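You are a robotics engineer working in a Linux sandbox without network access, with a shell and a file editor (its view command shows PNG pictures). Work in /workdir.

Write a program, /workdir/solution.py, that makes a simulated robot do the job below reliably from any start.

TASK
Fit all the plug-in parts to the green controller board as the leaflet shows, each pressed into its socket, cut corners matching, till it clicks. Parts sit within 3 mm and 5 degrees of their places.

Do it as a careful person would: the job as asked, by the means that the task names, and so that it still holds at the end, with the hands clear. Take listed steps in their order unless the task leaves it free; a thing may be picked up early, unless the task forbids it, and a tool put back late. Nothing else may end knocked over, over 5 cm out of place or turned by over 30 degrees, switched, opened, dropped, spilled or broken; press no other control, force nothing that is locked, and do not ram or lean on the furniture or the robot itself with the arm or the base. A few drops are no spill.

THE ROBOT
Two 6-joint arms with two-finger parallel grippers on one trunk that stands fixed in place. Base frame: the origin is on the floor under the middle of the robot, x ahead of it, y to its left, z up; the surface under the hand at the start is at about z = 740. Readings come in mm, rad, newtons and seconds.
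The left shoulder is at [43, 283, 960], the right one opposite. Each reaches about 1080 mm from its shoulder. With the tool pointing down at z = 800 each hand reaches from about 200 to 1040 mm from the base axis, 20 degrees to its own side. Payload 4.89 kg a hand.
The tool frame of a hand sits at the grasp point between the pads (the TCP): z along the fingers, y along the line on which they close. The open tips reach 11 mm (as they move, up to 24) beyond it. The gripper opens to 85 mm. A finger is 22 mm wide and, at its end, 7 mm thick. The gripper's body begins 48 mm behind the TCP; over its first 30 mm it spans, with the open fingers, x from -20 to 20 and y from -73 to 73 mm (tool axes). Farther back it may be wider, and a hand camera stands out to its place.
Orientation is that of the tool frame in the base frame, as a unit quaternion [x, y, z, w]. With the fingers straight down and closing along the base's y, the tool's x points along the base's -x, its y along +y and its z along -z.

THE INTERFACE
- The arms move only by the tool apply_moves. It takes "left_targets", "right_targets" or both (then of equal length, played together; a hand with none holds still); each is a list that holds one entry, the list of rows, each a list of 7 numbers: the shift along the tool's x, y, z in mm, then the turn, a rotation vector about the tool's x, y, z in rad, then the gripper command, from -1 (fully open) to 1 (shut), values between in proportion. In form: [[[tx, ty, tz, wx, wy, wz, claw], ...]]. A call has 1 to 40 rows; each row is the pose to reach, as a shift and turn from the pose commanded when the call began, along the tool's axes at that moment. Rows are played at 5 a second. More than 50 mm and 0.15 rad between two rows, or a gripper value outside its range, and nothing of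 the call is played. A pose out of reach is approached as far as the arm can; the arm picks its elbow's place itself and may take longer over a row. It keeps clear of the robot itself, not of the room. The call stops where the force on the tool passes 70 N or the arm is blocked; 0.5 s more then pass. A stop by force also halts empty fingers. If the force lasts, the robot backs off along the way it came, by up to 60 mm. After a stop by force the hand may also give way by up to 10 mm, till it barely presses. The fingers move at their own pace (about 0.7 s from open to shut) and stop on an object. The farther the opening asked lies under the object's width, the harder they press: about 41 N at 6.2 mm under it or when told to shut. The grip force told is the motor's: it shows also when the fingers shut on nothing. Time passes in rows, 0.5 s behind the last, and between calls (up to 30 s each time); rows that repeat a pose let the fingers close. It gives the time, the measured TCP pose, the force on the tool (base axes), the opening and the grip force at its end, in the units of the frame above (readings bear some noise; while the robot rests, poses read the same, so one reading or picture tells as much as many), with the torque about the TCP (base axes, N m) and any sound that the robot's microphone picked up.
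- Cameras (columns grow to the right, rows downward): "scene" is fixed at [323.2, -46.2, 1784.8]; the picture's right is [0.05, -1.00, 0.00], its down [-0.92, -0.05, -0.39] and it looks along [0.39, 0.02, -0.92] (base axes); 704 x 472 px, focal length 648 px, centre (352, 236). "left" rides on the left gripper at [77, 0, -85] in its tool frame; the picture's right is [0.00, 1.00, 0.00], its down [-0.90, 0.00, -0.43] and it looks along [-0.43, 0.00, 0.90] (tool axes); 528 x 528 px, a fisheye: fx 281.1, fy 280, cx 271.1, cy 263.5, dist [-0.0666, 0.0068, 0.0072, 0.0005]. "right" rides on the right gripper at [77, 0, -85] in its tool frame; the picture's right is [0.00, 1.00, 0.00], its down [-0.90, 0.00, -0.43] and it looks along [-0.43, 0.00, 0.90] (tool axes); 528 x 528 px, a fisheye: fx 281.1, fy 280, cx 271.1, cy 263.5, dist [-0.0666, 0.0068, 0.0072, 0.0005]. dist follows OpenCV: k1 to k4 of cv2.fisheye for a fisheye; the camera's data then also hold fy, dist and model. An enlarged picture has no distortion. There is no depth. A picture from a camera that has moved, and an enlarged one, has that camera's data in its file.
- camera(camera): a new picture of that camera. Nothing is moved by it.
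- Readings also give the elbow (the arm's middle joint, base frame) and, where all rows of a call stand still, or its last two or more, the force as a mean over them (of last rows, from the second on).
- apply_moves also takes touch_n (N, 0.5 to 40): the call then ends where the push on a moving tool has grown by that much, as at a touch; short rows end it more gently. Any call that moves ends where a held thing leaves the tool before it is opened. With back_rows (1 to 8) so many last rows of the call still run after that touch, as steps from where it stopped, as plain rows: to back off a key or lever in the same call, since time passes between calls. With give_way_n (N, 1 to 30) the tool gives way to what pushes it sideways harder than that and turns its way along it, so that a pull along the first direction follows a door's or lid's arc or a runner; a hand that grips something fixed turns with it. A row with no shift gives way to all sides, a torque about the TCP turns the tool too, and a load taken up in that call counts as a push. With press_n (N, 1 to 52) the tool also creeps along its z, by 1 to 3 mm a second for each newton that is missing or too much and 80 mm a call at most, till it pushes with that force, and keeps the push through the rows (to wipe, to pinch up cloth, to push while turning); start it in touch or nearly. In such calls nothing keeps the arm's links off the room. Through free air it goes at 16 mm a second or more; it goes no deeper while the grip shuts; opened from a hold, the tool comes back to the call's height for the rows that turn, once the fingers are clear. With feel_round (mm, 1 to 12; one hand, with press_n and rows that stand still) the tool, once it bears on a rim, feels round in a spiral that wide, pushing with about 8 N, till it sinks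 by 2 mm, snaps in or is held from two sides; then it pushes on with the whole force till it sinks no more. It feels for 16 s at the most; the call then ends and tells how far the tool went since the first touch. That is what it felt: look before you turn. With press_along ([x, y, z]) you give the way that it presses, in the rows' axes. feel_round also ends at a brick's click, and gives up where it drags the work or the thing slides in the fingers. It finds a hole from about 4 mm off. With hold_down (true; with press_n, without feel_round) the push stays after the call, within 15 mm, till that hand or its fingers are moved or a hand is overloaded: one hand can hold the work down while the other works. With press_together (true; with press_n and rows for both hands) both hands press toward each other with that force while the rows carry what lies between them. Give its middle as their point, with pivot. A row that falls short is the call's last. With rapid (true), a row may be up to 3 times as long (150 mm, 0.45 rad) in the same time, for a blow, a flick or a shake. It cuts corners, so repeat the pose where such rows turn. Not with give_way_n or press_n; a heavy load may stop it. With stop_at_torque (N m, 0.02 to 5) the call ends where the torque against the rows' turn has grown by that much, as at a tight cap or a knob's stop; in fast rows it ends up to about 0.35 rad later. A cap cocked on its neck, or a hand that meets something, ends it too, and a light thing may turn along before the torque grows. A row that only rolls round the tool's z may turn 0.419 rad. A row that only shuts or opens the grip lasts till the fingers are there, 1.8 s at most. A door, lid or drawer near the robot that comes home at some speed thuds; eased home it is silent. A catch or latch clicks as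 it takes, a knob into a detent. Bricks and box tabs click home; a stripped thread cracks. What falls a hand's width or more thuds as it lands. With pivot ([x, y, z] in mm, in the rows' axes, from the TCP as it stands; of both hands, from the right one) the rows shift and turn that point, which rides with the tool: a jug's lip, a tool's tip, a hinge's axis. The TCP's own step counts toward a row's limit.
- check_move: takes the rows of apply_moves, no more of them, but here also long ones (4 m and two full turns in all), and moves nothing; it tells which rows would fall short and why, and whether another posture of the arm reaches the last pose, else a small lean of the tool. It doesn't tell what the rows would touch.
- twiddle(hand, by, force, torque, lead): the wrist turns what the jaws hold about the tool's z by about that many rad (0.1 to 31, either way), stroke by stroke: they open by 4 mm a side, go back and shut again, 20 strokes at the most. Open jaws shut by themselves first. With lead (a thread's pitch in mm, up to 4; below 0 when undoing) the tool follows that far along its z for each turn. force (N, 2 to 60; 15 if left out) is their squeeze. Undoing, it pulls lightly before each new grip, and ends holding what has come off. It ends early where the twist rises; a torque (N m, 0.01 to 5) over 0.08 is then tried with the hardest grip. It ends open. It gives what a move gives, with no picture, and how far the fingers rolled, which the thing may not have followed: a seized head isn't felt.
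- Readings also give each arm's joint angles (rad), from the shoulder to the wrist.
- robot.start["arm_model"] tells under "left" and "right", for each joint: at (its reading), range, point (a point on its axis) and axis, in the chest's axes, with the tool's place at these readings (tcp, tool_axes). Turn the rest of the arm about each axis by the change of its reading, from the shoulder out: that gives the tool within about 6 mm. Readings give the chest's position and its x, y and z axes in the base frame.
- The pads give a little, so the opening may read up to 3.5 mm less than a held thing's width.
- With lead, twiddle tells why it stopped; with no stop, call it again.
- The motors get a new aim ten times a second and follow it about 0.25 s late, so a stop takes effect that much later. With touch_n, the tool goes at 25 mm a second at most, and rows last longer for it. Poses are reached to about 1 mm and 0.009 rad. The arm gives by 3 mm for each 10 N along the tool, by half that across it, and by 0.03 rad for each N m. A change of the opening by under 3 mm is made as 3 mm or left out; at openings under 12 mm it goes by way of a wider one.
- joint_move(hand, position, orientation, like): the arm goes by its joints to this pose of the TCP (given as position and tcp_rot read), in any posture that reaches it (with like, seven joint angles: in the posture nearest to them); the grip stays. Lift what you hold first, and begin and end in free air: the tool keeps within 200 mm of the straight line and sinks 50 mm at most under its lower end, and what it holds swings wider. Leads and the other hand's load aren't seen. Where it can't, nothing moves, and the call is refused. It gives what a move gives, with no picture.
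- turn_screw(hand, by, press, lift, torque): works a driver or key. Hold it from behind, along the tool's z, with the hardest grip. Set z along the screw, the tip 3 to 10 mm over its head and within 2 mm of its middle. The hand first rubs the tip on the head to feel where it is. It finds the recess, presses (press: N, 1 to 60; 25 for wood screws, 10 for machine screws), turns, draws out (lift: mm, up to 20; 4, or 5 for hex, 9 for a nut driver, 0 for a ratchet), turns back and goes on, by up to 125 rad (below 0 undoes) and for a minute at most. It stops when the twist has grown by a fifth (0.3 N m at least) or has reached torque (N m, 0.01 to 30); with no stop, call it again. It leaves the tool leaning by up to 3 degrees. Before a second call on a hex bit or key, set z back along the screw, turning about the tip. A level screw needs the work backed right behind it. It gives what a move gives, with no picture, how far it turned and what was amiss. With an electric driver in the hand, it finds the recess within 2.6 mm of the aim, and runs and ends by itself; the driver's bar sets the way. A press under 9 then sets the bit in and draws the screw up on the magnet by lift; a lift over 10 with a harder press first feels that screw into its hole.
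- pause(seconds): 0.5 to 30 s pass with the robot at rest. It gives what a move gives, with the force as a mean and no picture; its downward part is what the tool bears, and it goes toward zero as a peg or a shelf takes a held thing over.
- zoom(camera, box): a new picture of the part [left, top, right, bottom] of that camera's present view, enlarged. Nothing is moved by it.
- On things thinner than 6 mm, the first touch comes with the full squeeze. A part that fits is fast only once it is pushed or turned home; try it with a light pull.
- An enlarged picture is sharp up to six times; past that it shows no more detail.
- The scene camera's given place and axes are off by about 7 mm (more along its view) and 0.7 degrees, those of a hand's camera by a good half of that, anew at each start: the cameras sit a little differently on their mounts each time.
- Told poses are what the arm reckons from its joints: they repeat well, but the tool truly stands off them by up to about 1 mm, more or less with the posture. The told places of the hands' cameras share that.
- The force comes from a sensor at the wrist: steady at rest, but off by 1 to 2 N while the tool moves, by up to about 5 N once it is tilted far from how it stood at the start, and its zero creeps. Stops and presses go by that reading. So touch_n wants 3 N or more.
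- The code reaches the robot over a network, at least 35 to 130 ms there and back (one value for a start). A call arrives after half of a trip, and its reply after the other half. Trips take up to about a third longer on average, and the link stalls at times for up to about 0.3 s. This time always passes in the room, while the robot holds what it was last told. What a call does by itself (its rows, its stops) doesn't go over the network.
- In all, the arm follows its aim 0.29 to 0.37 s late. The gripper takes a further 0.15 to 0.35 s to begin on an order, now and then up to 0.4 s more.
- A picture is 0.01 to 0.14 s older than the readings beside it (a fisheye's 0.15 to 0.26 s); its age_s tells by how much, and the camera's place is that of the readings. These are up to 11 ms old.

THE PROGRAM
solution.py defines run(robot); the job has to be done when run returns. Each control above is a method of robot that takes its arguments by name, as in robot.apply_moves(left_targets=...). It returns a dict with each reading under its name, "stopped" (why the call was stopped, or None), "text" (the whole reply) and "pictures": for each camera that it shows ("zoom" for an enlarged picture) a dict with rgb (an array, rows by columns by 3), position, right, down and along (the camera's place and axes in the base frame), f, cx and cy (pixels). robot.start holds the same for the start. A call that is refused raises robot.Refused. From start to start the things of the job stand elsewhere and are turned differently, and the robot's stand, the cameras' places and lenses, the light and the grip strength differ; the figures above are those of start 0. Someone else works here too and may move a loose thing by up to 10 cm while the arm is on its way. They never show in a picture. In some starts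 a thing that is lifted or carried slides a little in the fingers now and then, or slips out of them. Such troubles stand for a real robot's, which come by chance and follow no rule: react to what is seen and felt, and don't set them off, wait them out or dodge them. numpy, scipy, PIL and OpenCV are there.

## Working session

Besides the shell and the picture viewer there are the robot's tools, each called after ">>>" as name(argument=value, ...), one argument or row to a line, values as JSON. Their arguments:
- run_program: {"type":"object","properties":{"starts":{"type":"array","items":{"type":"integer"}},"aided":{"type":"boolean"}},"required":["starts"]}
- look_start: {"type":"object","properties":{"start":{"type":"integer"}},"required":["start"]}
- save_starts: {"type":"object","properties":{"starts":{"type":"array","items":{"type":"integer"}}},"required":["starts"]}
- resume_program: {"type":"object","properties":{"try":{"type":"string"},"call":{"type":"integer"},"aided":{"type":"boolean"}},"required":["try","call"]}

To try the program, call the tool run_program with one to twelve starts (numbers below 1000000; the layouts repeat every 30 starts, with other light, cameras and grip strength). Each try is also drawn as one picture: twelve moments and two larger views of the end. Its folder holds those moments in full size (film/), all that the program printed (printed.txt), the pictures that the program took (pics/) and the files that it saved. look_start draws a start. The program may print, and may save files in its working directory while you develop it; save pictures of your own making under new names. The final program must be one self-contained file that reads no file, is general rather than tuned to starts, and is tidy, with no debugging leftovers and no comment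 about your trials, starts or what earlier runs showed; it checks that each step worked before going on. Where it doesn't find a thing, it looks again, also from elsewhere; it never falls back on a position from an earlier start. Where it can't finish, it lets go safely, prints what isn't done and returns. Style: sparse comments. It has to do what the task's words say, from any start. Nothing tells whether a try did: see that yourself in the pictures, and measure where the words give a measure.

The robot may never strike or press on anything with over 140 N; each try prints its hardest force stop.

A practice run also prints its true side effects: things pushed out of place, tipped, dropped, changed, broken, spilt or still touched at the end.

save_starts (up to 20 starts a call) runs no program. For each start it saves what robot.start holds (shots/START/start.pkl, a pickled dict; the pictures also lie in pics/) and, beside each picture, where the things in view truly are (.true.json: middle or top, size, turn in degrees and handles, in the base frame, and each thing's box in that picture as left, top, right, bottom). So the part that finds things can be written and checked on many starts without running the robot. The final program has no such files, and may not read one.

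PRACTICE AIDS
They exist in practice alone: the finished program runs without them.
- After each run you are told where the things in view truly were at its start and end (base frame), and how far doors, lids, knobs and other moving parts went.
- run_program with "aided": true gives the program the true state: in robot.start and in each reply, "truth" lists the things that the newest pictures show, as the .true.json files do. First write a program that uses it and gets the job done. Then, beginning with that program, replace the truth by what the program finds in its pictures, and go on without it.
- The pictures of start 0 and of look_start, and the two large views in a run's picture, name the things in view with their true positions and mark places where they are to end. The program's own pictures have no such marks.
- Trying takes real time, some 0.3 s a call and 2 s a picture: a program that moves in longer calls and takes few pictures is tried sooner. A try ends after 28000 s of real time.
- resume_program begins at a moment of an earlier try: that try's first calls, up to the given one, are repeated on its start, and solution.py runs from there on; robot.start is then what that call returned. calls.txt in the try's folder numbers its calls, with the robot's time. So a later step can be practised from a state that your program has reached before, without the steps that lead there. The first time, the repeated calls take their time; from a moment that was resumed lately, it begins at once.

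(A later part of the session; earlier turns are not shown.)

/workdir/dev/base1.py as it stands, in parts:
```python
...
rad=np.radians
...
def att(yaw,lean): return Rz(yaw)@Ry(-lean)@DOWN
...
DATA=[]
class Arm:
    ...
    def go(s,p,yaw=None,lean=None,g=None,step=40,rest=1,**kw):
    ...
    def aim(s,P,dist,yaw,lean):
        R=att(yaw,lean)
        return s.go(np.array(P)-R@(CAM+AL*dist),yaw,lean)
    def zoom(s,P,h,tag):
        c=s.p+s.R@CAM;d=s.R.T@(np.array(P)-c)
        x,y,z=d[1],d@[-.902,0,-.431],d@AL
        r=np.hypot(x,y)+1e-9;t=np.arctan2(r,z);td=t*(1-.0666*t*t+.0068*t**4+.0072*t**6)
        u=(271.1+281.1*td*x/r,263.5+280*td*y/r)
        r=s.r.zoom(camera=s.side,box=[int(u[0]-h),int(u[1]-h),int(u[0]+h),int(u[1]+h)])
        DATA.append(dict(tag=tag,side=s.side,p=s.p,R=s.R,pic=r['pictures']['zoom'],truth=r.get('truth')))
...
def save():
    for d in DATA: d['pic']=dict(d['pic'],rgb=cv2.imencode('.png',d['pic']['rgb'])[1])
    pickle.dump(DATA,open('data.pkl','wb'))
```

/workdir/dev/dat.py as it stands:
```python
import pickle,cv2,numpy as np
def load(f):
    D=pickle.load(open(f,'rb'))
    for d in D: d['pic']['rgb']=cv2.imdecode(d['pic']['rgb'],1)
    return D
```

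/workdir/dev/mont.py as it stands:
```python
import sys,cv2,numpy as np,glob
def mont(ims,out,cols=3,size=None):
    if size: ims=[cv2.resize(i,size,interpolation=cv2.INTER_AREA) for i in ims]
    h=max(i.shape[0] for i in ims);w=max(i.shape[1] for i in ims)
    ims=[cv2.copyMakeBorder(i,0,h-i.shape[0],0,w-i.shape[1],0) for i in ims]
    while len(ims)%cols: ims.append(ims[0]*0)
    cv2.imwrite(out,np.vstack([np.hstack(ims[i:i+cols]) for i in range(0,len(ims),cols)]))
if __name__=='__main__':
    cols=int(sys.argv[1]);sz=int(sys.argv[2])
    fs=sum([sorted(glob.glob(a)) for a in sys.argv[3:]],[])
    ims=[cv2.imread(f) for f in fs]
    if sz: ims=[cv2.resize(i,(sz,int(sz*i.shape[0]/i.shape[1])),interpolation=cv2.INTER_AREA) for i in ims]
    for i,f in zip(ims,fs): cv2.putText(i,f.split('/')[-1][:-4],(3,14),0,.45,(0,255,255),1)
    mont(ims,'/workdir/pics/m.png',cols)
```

View /workdir/pics/m.png

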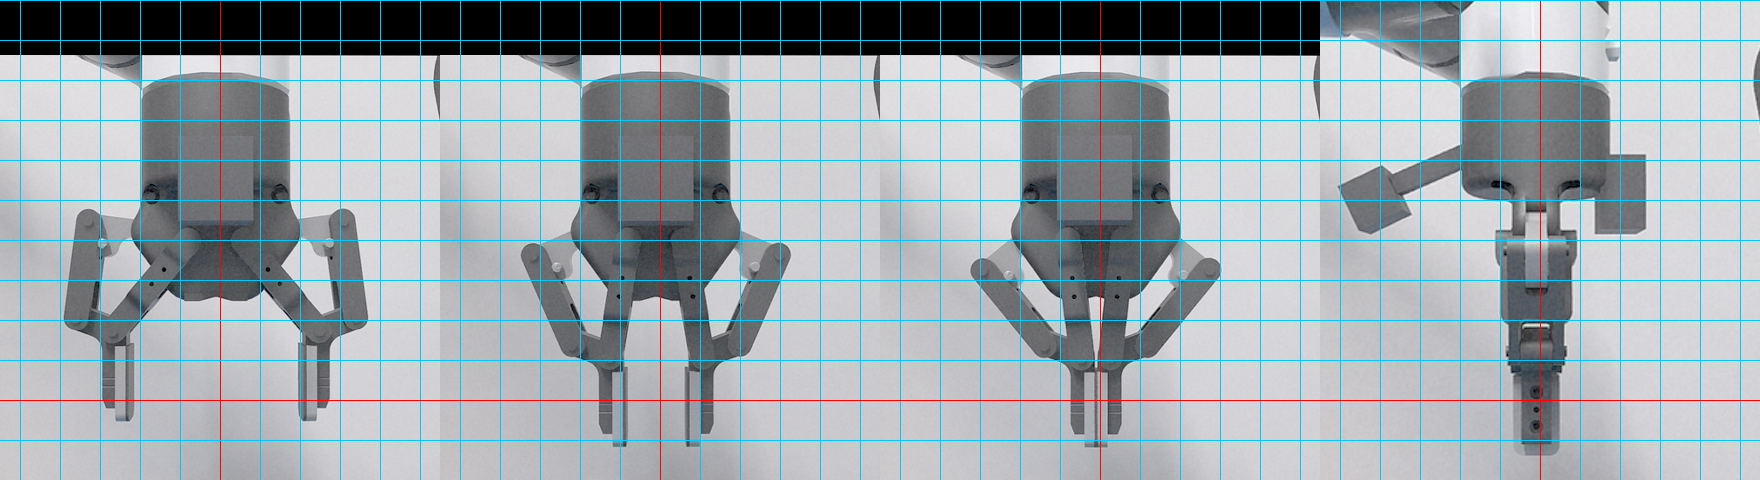

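View /workdir/pics/m2.png

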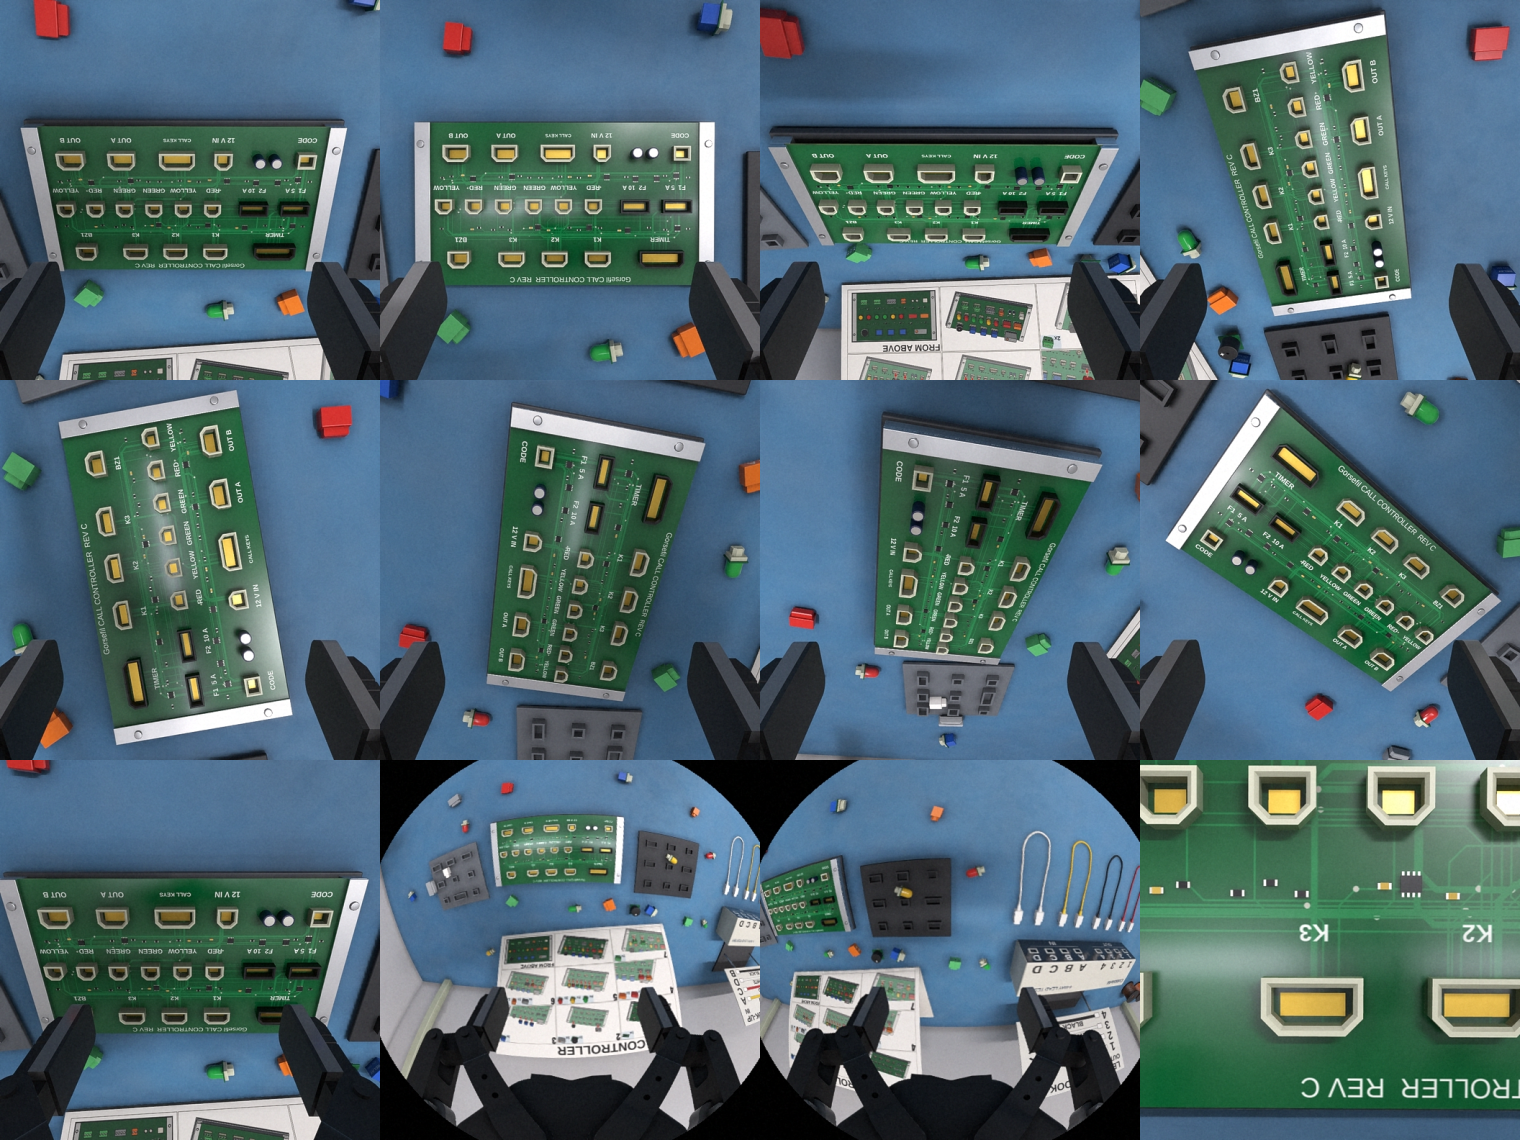

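```bash
cd /workdir/dev; cat > ba.py <<'E'
from dat import *
from scipy.spatial.transform import Rotation as Rot
from scipy.optimize import least_squares
np.set_printoptions(precision=3,suppress=True)
def cam(d,c):
    p=d['pic'];A=np.array([p['right'],p['down'],p['along']]).T
    U,_,V=np.linalg.svd(A);A=U@V
    return p['position']+A@c[:3],A@Rot.from_rotvec(c[3:]).as_matrix()
def proj(d,c,P):
    o,A=cam(d,c);q=(P-o)@A;p=d['pic']
    return np.stack([p['cx']+p['f']*q[...,0]/q[...,2],p['cy']+p['f']*q[...,1]/q[...,2]],-1)
def back(d,c,u,z):
    o,A=cam(d,c);p=d['pic'];r=np.c_[(u[:,0]-p['cx'])/p['f'],(u[:,1]-p['cy'])/p['f'],np.ones(len(u))]@A.T
    return o+r*((z-o[2])/r[:,2])[:,None]
def rect(d,c,z,x0=740,y0=170,nx=180,ny=310,s=.4):
    X,Y=np.meshgrid(x0-np.arange(int(nx/s))*s,y0-np.arange(int(ny/s))*s,indexing='ij')
    u=proj(d,c,np.stack([X,Y,X*0+z],-1)).astype('f')
    return cv2.remap(d['pic']['rgb'],u[...,0],u[...,1],cv2.INTER_CUBIC)
if __name__=='__main__':
  D=load('../runs/007_start0/data.pkl');out={}
  for side in('left','right'):
    V=[d for d in D if d['tag']=='board' and d['side']==side]
    c=np.zeros(6);z=755
    for it in range(3):
        ims=[rect(d,c,z)[:,:,0] for d in V];ref=ims[1]
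        # silk-screen words
        pts=[]
        for yy,xs in ((70,(330,390,450,510)),(150,(150,300,380,460,590)),(275,(120,200,290,355,420,490,555,620)),(392,(100,290,380,480,590))):
            pts+=[(x+10,yy) for x in xs]
        if it==0: cv2.imwrite(f'../pics/r_{side}.png',rect(V[1],c,z)[:,:,::-1])
        obs=[];R=25 if it==0 else 8
        for j,(x,y) in enumerate(pts):
            T=ref[y-13:y+13,x-22:x+22]
            if T.std()<12: continue
            for i,im in enumerate(ims):
                m=cv2.matchTemplate(im[y-13-R:y+13+R,x-22-R:x+22+R],T,cv2.TM_CCOEFF_NORMED)
                _,v,_,l=cv2.minMaxLoc(m)
                if v<.7 or min(l)==0 or max(l)==2*R: continue
                f=lambda a,b,c:(a-c)/2/(a-2*b+c)
                dx=l[0]-R+f(*m[l[1],l[0]-1:l[0]+2]);dy=l[1]-R+f(*m[l[1]-1:l[1]+2,l[0]])
                obs.append((i,j,*proj(V[i],c,np.array([740-(y+dy)*.4,170-(x+dx)*.4,z]))))
        obs=np.array(obs)
        def res(x):
            W=np.zeros((len(obs),2))
            for i,d in enumerate(V):
                k=obs[:,0]==i;W[k]=back(d,x[:6],obs[k,2:],x[6])[:,:2]
            for j in set(obs[:,1]):
                k=obs[:,1]==j;W[k]-=W[k].mean(0)
            return W.ravel()
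        s=least_squares(res,np.r_[c,z],loss='soft_l1',f_scale=.3,x_scale=[1,1,1,.003,.003,.003,1]);c,z=s.x[:6],s.x[6]
        r=s.fun.reshape(-1,2);print(side,len(obs),s.x,r.std())
    print(np.array([np.median(r[obs[:,0]==i],0) for i in range(len(V))]).T)
    out[side]=c
  pickle.dump(out,open('cal0.pkl','wb'))
E
python3 ba.py
```

```text
left 101 [  1.301  -3.372   2.84   -0.005  -0.     -0.005 759.965] 1.739318194088756
left 123 [  1.873  -3.44   -1.224  -0.006  -0.002   0.003 760.289] 0.4075607714288801
left 115 [  1.7    -3.398  -2.253  -0.006  -0.001   0.002 760.495] 0.34171838573619184
[[ 0.178 -0.237    nan  0.003 -0.167  0.161 -0.156  0.286 -0.035]
 [ 0.015 -0.087    nan -0.112  0.288 -0.149 -0.043  0.191 -0.101]]
right 149 [  0.149   4.165   4.611  -0.007  -0.003   0.006 761.653] 1.3932264902855522
right 111 [  0.382   3.911   2.882  -0.008  -0.004   0.004 761.598] 0.6000802131394308
right 112 [  0.148   3.699   3.101  -0.008  -0.003   0.004 761.351] 0.6101907705912105
[[ 0.356 -0.695 -1.583  0.19  -0.087  0.086  0.417 -0.009  0.051]
 [ 0.192 -0.383  0.501  0.088  0.294 -0.097  0.091 -0.239 -0.049]]
numpy/_core/fromnumeric.py:3860: RuntimeWarning: Mean of empty slice.
  return _methods._mean(a, axis=axis, dtype=dtype,
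numpy/_core/_methods.py:136: RuntimeWarning: invalid value encountered in divide
  ret = um.true_divide(
```

View /workdir/pics/r_left.png

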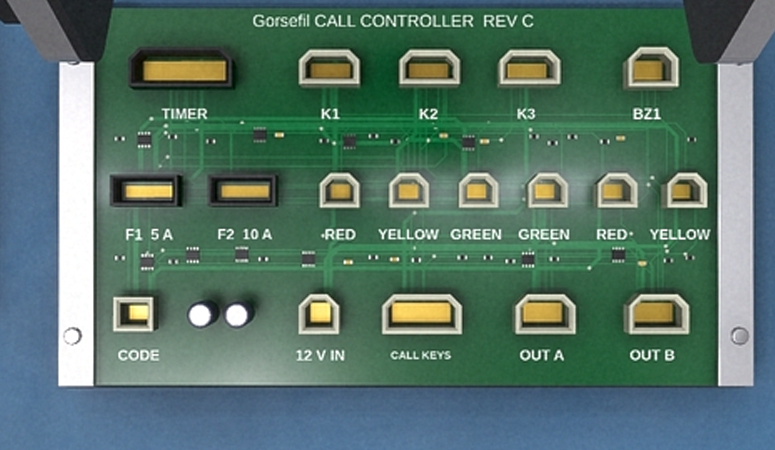

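```bash
cd /workdir/dev; python3 -c "
from dat import *
from mont import mont
from ba import *
D=load('../runs/007_start0/data.pkl')
L=[d for d in D if d['tag']=='leaf']
mont([cv2.resize(d['pic']['rgb'][:,:,::-1],None,fx=1.5,fy=1.5,interpolation=cv2.INTER_CUBIC) for d in L],'../pics/m.png',2)
"
```

```text
(no output)
```

View /workdir/pics/m.png

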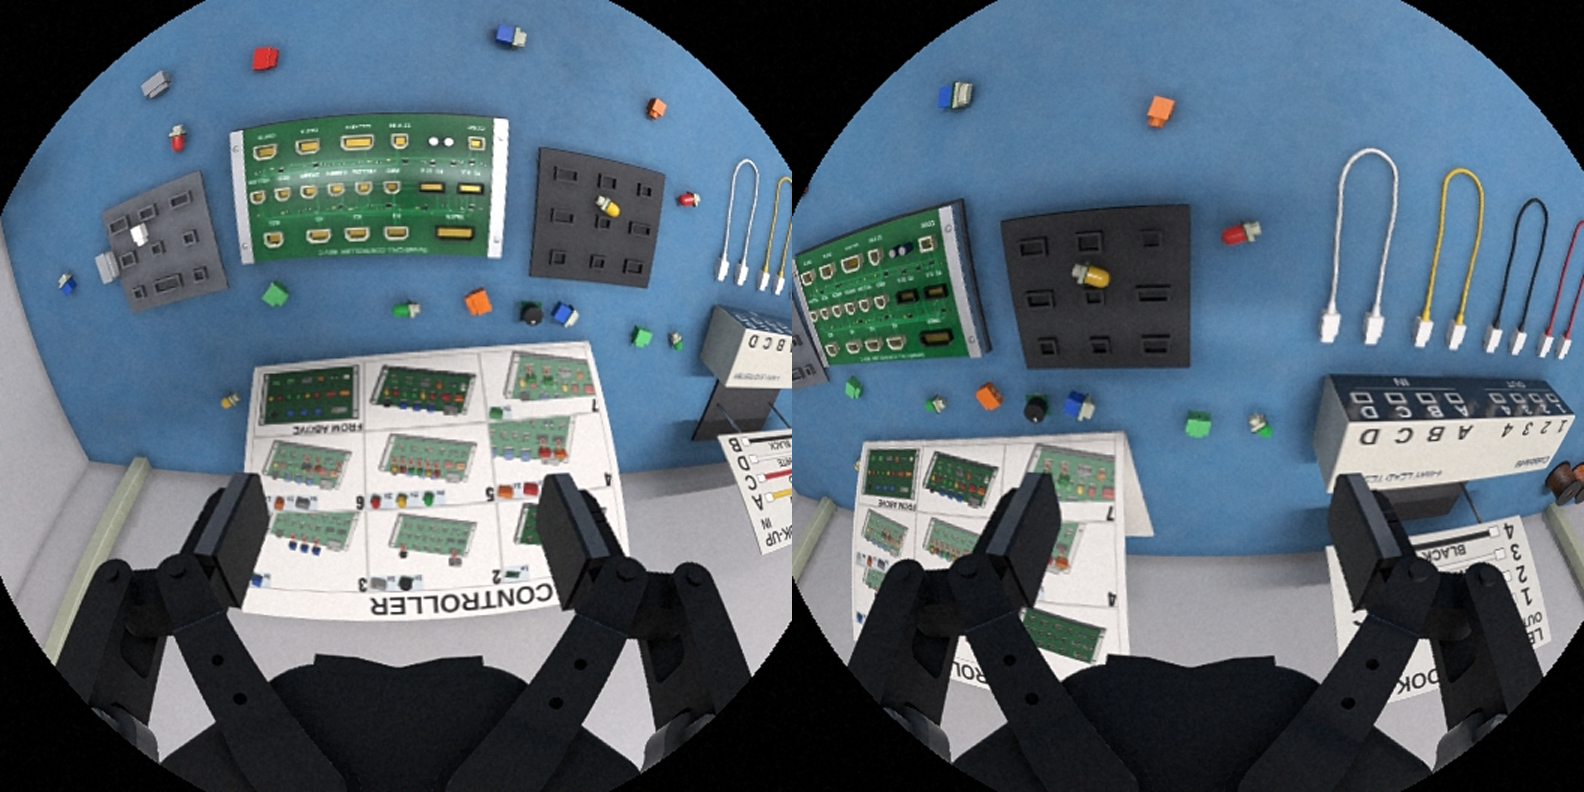

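```bash
cd /workdir/dev; cat > tri.py <<'E'
from ba import *
C=pickle.load(open('cal0.pkl','rb'))
D=load('../runs/007_start0/data.pkl')
L=[d for d in D if d['tag']=='leaf']
def ray(d,u,v):
    p=d['pic'];o,A=cam(d,C['left'])
    x=cv2.fisheye.undistortPoints(np.array([[[u/1.5-.17,v/1.5-.17]]]),np.array([[p['f'],0,p['cx']],[0,p['fy'],p['cy']],[0,0,1]]),p['dist'])[0,0]
    r=A@[*x,1];return o,r/np.linalg.norm(r)
def pl(d,u,v,z=740):
    o,r=ray(d,u,v);return o+r*(z-o[2])/r[2]
def tri(*R):
    M=sum(np.eye(3)-np.outer(r,r) for o,r in R);b=sum((np.eye(3)-np.outer(r,r))@o for o,r in R);return np.linalg.solve(M,b)
a,b=L
print('base',pl(a,256,367),pl(a,587,341),pl(b,1124-792,432),'foot',pl(b,1154-792,535))
s=pickle.load(open('../shots/0/start.pkl','rb'))['pictures']['scene']
def sr(u,v):
    r=s['along']+s['right']*(u-352)/s['f']+s['down']*(v-236)/s['f'];return s['position'],r/np.linalg.norm(r)
print('top right',tri(ray(a,241,611),sr(437,22)),'low right',tri(ray(a,256,367),sr(429,189)))
print('box',pl(a,718,306),pl(b,1328-792,375),pl(b,1550-792,375),tri(ray(a,741,322),ray(b,1342-792,418)),tri(ray(a,728,388),ray(b,1329-792,491)))
print('card',tri(ray(a,718,434),ray(b,1326-792,546)),'lead',pl(b,1318-792,340),pl(b,1345-792,160))
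print('tray',[pl(b,u-792,v,746).round() for u,v in((1002,220),(1190,205),(1189,366),(1028,367))])
E
python3 tri.py
```

```text
base [ 880.921 -143.344  740.   ] [842.453 275.145 740.   ] [842.636 273.714 740.   ] foot [1031.241  291.866  740.   ]
top right [1015.664 -134.232 1004.777] low right [ 890.469 -159.14   705.819]
box [771.983 486.947 740.   ] [770.313 477.684 740.   ] [761.367 817.141 740.   ] [762.786 468.673 813.576] [853.605 477.636 820.58 ]
card [925.441 487.806 835.381] lead [731.858 461.163 740.   ] [563.714 466.802 740.   ]
tray [array([610., 188., 746.]), array([610., 345., 746.]), array([758., 343., 746.]), array([757., 187., 746.])]
```

```bash
cd /workdir; cat dev/base1.py > solution.py; cat >> solution.py <<'E'
PARK={'left':[450,430,1080],'right':[440,-310,1080]}
def boxzoom(A,box,tag):
    r=A.r.zoom(camera=A.side,box=box)
    DATA.append(dict(tag=tag,side=A.side,p=A.p,R=A.R,pic=r['pictures']['zoom'],truth=r.get('truth')))
def run(robot):
  try:
    L=Arm(robot,'left');R=Arm(robot,'right')
    T={(t['name'],tuple(t['centre'])):t for t in robot.start['truth']}
    boxzoom(R,[60,40,480,460],'start')
    L.go(PARK['left']);R.go(PARK['right'])
    p=robot.camera(camera='scene')['pictures']['scene']
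    X,Y=np.meshgrid(np.arange(450,800,2.),np.arange(-250,250,2.),indexing='ij');Dd=np.stack([X,Y,X*0+760],-1)-p['position'];z=Dd@p['along']
    im=cv2.remap(p['rgb'],(p['cx']+p['f']*(Dd@p['right'])/z).astype('f'),(p['cy']+p['f']*(Dd@p['down'])/z).astype('f'),1).astype(float)
    m=((im[...,1]>1.2*im[...,0])&(im[...,1]>1.15*im[...,2])).astype('uint8')
    m=cv2.morphologyEx(m,cv2.MORPH_CLOSE,np.ones((9,9)))
    n,lab,st,ce=cv2.connectedComponentsWithStats(m);k=1+st[1:,4].argmax()
    B=np.array([450+2*ce[k,1],-250+2*ce[k,0],765]);print(B)
    first=any(t['centre']==[713,-333,752] for t in T.values())
    if first:
        T[1]=dict(name='green terminal',centre=[775,-110,747]);T[2]=dict(name='green terminal',centre=[818,368,747])
    for A,sg in ((L,1),(R,-1)):
        for yaw,lean,dist in [(0,0,300),(80,-25,280),(-80,15,280),(0,-25,280)]:
            A.aim(B,dist,rad(yaw),rad(lean));A.zoom(B,135,'board')
        ys=[B[1]+sg*d for d in (65,195,325,455)]
        for i,x in enumerate((B[0]-250,B[0]-70,B[0]+110)):
            for y in (ys if i%2==0 else ys[::-1]):
                yy=max(y,-330)
                A.go([x+60,yy,990],0,0)
                h=125
                A.zoom([x+25,y,740],h,'survey')
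        for yaw in ((0,100,-100) if first else (0,90*sg)):
            for t in sorted(T.values(),key=lambda t:t['centre'][1]):
                P=np.array(t['centre'],float)
                if (P[1]>0)!=(sg>0):continue
                q=P+att(rad(yaw),0)@[5,0,-85]
                q[1]=max(q[1],-330 if not first else -380);q[0]=min(q[0],B[0]+130)
                if np.linalg.norm(q[:2]-A.p[:2])>60 or A.yaw!=rad(yaw): A.go([*((q[:2]+A.p[:2])/2),880],rest=0) if 0 else None
                q[2]=850
                A.go(q,rad(yaw),0);A.zoom(P,55,'part');DATA[-1]['t']=t
        A.go([A.p[0],A.p[1],950])
        A.go(PARK[A.side],0,0)
    DATA[0]['all']=list(T.values());DATA[0]['B']=B;DATA[0]['model']=robot.start['arm_model']
  finally: save()
E
```

```text
(no output)
```

>>> run_program(
  starts=[0,3,6,7],
  aided=true,
)

```text
start 0: the program ran to its end; ended at 211 s after 180 calls; force stops 0; side effects: none; picture: runs/008_start0/film.png
truly, at the start (base frame, mm): grey timer module middle [713.0, -333.0, 752.0], turned 10.0 degrees; blue relay board middle [724.0, -433.0, 749.0], turned 115.0 degrees; blue relay board middle [485.0, 153.0, 749.0], turned -9.0 degrees; blue relay board middle [802.0, 235.0, 749.0], turned -24.0 degrees; black buzzer board middle [800.0, 190.0, 753.0], turned -1.0 degrees; orange fuse carrier middle [793.0, 129.0, 746.0], turned -155.0 degrees; red fuse carrier middle [503.0, -91.0, 746.0], turned -6.0 degrees; red lamp board middle [632.0, 385.0, 748.0], turned 22.0 degrees; yellow lamp board middle [929.0, -189.0, 748.0], turned 28.0 degrees; green lamp board middle [828.0, 417.0, 748.0], turned 129.0 degrees; green lamp board middle [803.0, 50.0, 748.0], turned 10.0 degrees; red lamp board middle [575.0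, -199.0, 748.0], turned 86.0 degrees; yellow lamp board middle [664.0, 266.0, 755.0], turned 155.0 degrees; white coding block middle [682.0, -266.0, 753.0], turned -79.0 degrees; orange terminal block middle [532.0, 323.0, 747.0], turned -109.0 degrees; grey terminal block middle [499.0, -225.0, 747.0], turned -69.0 degrees
truly, at the end (base frame, mm): grey timer module middle [713.0, -333.0, 752.0], turned 10.0 degrees; blue relay board middle [724.0, -433.0, 749.0], turned 115.0 degrees; blue relay board middle [485.0, 153.0, 749.0], turned -9.0 degrees; blue relay board middle [802.0, 235.0, 749.0], turned -24.0 degrees; black buzzer board middle [800.0, 190.0, 753.0], turned -1.0 degrees; orange fuse carrier middle [793.0, 129.0, 746.0], turned -155.0 degrees; red fuse carrier middle [503.0, -91.0, 746.0], turned -6.0 degrees; red lamp board middle [632.0, 385.0, 748.0], turned 22.0 degrees; yellow lamp board middle [929.0, -189.0, 748.0], turned 28.0 degrees; green lamp board middle [828.0, 417.0, 748.0], turned 129.0 degrees; green lamp board middle [803.0, 50.0, 748.0], turned 10.0 degrees; red lamp board middle [575.0, -199.0, 748.0], turned 86.0 degrees; yellow lamp board middle [664.0, 266.0, 755.0], turned 155.0 degrees; white coding block middle [682.0, -266.0, 753.0], turned -79.0 degrees; orange terminal block middle [532.0, 323.0, 747.0], turned -109.0 degrees; grey terminal block middle [499.0, -225.0, 747.0], turned -69.0 degrees
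[641.54284457  -1.53602464 765.        ]

start 3: the program crashed; ended at 21 s after 13 calls; force stops 0; side effects: none; picture: runs/008_start3/film.png
truly, at the start (base frame, mm): grey timer module middle [796.0, -114.0, 747.0], turned 76.0 degrees; blue relay board middle [521.0, -74.0, 749.0], turned -8.0 degrees; blue relay board middle [775.0, 17.0, 749.0], turned -24.0 degrees; blue relay board middle [798.0, -32.0, 749.0], turned -180.0 degrees; black buzzer board middle [652.0, 195.0, 760.0], turned -151.0 degrees; orange fuse carrier middle [632.0, 317.0, 746.0], turned -90.0 degrees; red fuse carrier middle [692.0, -324.0, 753.0], turned 75.0 degrees; red lamp board middle [847.0, 213.0, 748.0], turned 0.0 degrees; yellow lamp board middle [742.0, -453.0, 755.0], turned -40.0 degrees; green lamp board middle [555.0, 211.0, 748.0], turned 177.0 degrees; green lamp board middle [738.0, -511.0, 748.0], turned -137.0 degrees; red lamp board middle [486.0, -297.0, 748.0], turned 51.0 degrees; yellow lamp board middle [825.0, 296.0, 748.0], turned 176.0 degrees; white coding block middle [593.0, -382.0, 746.0], turned -107.0 degrees; orange terminal block middle [701.0, 101.0, 754.0], turned -22.0 degrees; grey terminal block middle [540.0, -235.0, 747.0], turned -64.0 degrees
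truly, at the end (base frame, mm): grey timer module middle [796.0, -114.0, 747.0], turned 76.0 degrees; blue relay board middle [521.0, -74.0, 749.0], turned -8.0 degrees; blue relay board middle [775.0, 17.0, 749.0], turned -24.0 degrees; blue relay board middle [798.0, -32.0, 749.0], turned -180.0 degrees; black buzzer board middle [652.0, 195.0, 760.0], turned -151.0 degrees; orange fuse carrier middle [632.0, 317.0, 746.0], turned -90.0 degrees; red fuse carrier middle [692.0, -324.0, 753.0], turned 75.0 degrees; red lamp board middle [847.0, 213.0, 748.0], turned 0.0 degrees; yellow lamp board middle [742.0, -453.0, 755.0], turned -40.0 degrees; green lamp board middle [555.0, 211.0, 748.0], turned 177.0 degrees; green lamp board middle [738.0, -511.0, 748.0], turned -137.0 degrees; red lamp board middle [486.0, -297.0, 748.0], turned 51.0 degrees; yellow lamp board middle [825.0, 296.0, 748.0], turned 176.0 degrees; white coding block middle [593.0, -382.0, 746.0], turned -107.0 degrees; orange terminal block middle [701.0, 101.0, 754.0], turned -22.0 degrees; grey terminal block middle [540.0, -235.0, 747.0], turned -64.0 degrees
[690.91273086 -94.13083322 765.        ]
Traceback (most recent call last):
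  File "solution.py", line 74, in run
    A.go([x+60,yy,990],0,0)
    ~~~~^^^^^^^^^^^^^^^^^^^
  File "solution.py", line 26, in go
    r=s.r.apply_moves(**{s.side+'_targets':[[[float(x) for x in q] for q in rows]]},**kw)
Refused: row 1 steps farther than a row can; nothing moved

start 6: the program ran to its end; ended at 156 s after 136 calls; force stops 0; side effects: none; picture: runs/008_start6/film.png
truly, at the start (base frame, mm): grey timer module middle [586.0, -339.0, 750.0], turned -180.0 degrees; blue relay board middle [646.0, -333.0, 750.0], turned 0.0 degrees; blue relay board middle [617.0, 294.0, 758.0], turned -76.0 degrees; blue relay board middle [422.0, -8.0, 749.0], turned -111.0 degrees; black buzzer board middle [672.0, 150.0, 753.0], turned 91.0 degrees; orange fuse carrier middle [545.0, 177.0, 751.0], turned -37.0 degrees; red fuse carrier middle [699.0, 65.0, 746.0], turned -67.0 degrees; red lamp board middle [598.0, 246.0, 755.0], turned 89.0 degrees; yellow lamp board middle [731.0, -171.0, 748.0], turned 58.0 degrees; green lamp board middle [536.0, 391.0, 748.0], turned -65.0 degrees; green lamp board middle [693.0, -332.0, 748.0], turned -92.0 degrees; red lamp board middle [379.0, -210.0, 748.0], turned -3.0 degrees; yellow lamp board middle [653.0, 384.0, 748.0], turned 120.0 degrees; white coding block middle [471.0, -339.0, 746.0], turned -95.0 degrees; orange terminal block middle [424.0, 153.0, 747.0], turned 125.0 degrees; grey terminal block middle [686.0, -86.0, 747.0], turned -110.0 degrees
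truly, at the end (base frame, mm): grey timer module middle [586.0, -339.0, 750.0], turned -180.0 degrees; blue relay board middle [646.0, -333.0, 750.0], turned 0.0 degrees; blue relay board middle [617.0, 294.0, 758.0], turned -76.0 degrees; blue relay board middle [422.0, -8.0, 749.0], turned -111.0 degrees; black buzzer board middle [672.0, 150.0, 753.0], turned 91.0 degrees; orange fuse carrier middle [545.0, 177.0, 751.0], turned -37.0 degrees; red fuse carrier middle [699.0, 65.0, 746.0], turned -67.0 degrees; red lamp board middle [598.0, 246.0, 755.0], turned 89.0 degrees; yellow lamp board middle [731.0, -171.0, 748.0], turned 58.0 degrees; green lamp board middle [536.0, 391.0, 748.0], turned -65.0 degrees; green lamp board middle [693.0, -332.0, 748.0], turned -92.0 degrees; red lamp board middle [379.0, -210.0, 748.0], turned -3.0 degrees; yellow lamp board middle [653.0, 384.0, 748.0], turned 120.0 degrees; white coding block middle [471.0, -339.0, 746.0], turned -95.0 degrees; orange terminal block middle [424.0, 153.0, 747.0], turned 125.0 degrees; grey terminal block middle [686.0, -86.0, 747.0], turned -110.0 degrees
[575.94724695  16.16023739 765.        ]

start 7: the program ran to its end; ended at 150 s after 136 calls; force stops 0; side effects: none; picture: runs/008_start7/film.png
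truly, at the start (base frame, mm): grey timer module middle [848.0, -206.0, 747.0], turned -177.0 degrees; blue relay board middle [648.0, -394.0, 749.0], turned 115.0 degrees; blue relay board middle [465.0, 45.0, 749.0], turned -34.0 degrees; blue relay board middle [394.0, 162.0, 749.0], turned -113.0 degrees; black buzzer board middle [578.0, 296.0, 760.0], turned 60.0 degrees; orange fuse carrier middle [737.0, 393.0, 746.0], turned -95.0 degrees; red fuse carrier middle [474.0, -191.0, 746.0], turned -15.0 degrees; red lamp board middle [518.0, 371.0, 748.0], turned -24.0 degrees; yellow lamp board middle [750.0, -224.0, 748.0], turned -146.0 degrees; green lamp board middle [708.0, 285.0, 755.0], turned -103.0 degrees; green lamp board middle [614.0, -155.0, 749.0], turned 180.0 degrees; red lamp board middle [548.0, -187.0, 749.0], turned 56.0 degrees; yellow lamp board middle [725.0, 198.0, 750.0], turned 111.0 degrees; white coding block middle [683.0, -240.0, 762.0], turned 114.0 degrees; orange terminal block middle [508.0, 274.0, 747.0], turned 157.0 degrees; grey terminal block middle [786.0, -283.0, 747.0], turned -121.0 degrees
truly, at the end (base frame, mm): grey timer module middle [848.0, -206.0, 747.0], turned -177.0 degrees; blue relay board middle [648.0, -394.0, 749.0], turned 115.0 degrees; blue relay board middle [465.0, 45.0, 749.0], turned -34.0 degrees; blue relay board middle [394.0, 162.0, 749.0], turned -113.0 degrees; black buzzer board middle [578.0, 296.0, 760.0], turned 60.0 degrees; orange fuse carrier middle [737.0, 393.0, 746.0], turned -95.0 degrees; red fuse carrier middle [474.0, -191.0, 746.0], turned -15.0 degrees; red lamp board middle [518.0, 371.0, 748.0], turned -24.0 degrees; yellow lamp board middle [750.0, -224.0,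 748.0], turned -146.0 degrees; green lamp board middle [708.0, 285.0, 755.0], turned -103.0 degrees; green lamp board middle [614.0, -155.0, 749.0], turned 180.0 degrees; red lamp board middle [548.0, -187.0, 749.0], turned 56.0 degrees; yellow lamp board middle [725.0, 198.0, 750.0], turned 111.0 degrees; white coding block middle [683.0, -240.0, 762.0], turned 114.0 degrees; orange terminal block middle [508.0, 274.0, 747.0], turned 157.0 degrees; grey terminal block middle [786.0, -283.0, 747.0], turned -121.0 degrees
[612.58647799  21.55368374 765.        ]
```

```bash
cd /workdir; ls runs; df -h . | tail -1
```

```text
002_start1
003_start0
004_start0
005_start0
006_start0
007_start0
008_start0
008_start3
008_start6
008_start7
/dev/vda        252G  1.7G   80G   2% /
```

```bash
cd /workdir/dev; python3 -c "
from dat import *
from mont import mont
D=load('../runs/008_start3/data.pkl');print([(d['p'],(d['R']).round(2).tolist()) for d in D[-2:]])
D=load('../runs/008_start0/data.pkl')
P=[d for d in D if d['tag']=='part']
print([t['name'] for t in P[0]['truth']])
ims=[]
for c in ([485,153,749],[575,-199,748],[713,-333,752],[532,323,747],[775,-110,747],[800,190,753],[682,-266,753],[503,-91,746]):
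    for d in P:
        if list(d['t']['centre'])==c:
            p=d['pic'];q=np.array(c)-p['position'];u=p['cx']+p['f']*q@p['right']/(q@p['along']);v=p['cy']+p['f']*q@p['down']/(q@p['along'])
            ims.append(cv2.getRectSubPix(p['rgb'][:,:,::-1].copy(),(300,300),(u,v)))
mont(ims,'../pics/m.png',6,(280,280))
"
```

```text
[(array([675.4,  -9.4, 915.3]), [[-0.17, 0.98, 0.05], [0.95, 0.18, -0.26], [-0.26, 0.0, -0.97]]), (array([713.4, -79.1, 931.1]), [[-0.92, 0.25, -0.29], [0.24, 0.97, 0.08], [0.3, 0.0, -0.95]])]
['grey timer module', 'blue relay board', 'blue relay board', 'blue relay board', 'black buzzer board', 'orange fuse carrier', 'red fuse carrier', 'red lamp board', 'yellow lamp board', 'green lamp board', 'green lamp board', 'red lamp board', 'yellow lamp board', 'white coding block', 'orange terminal block', 'grey terminal block']
```

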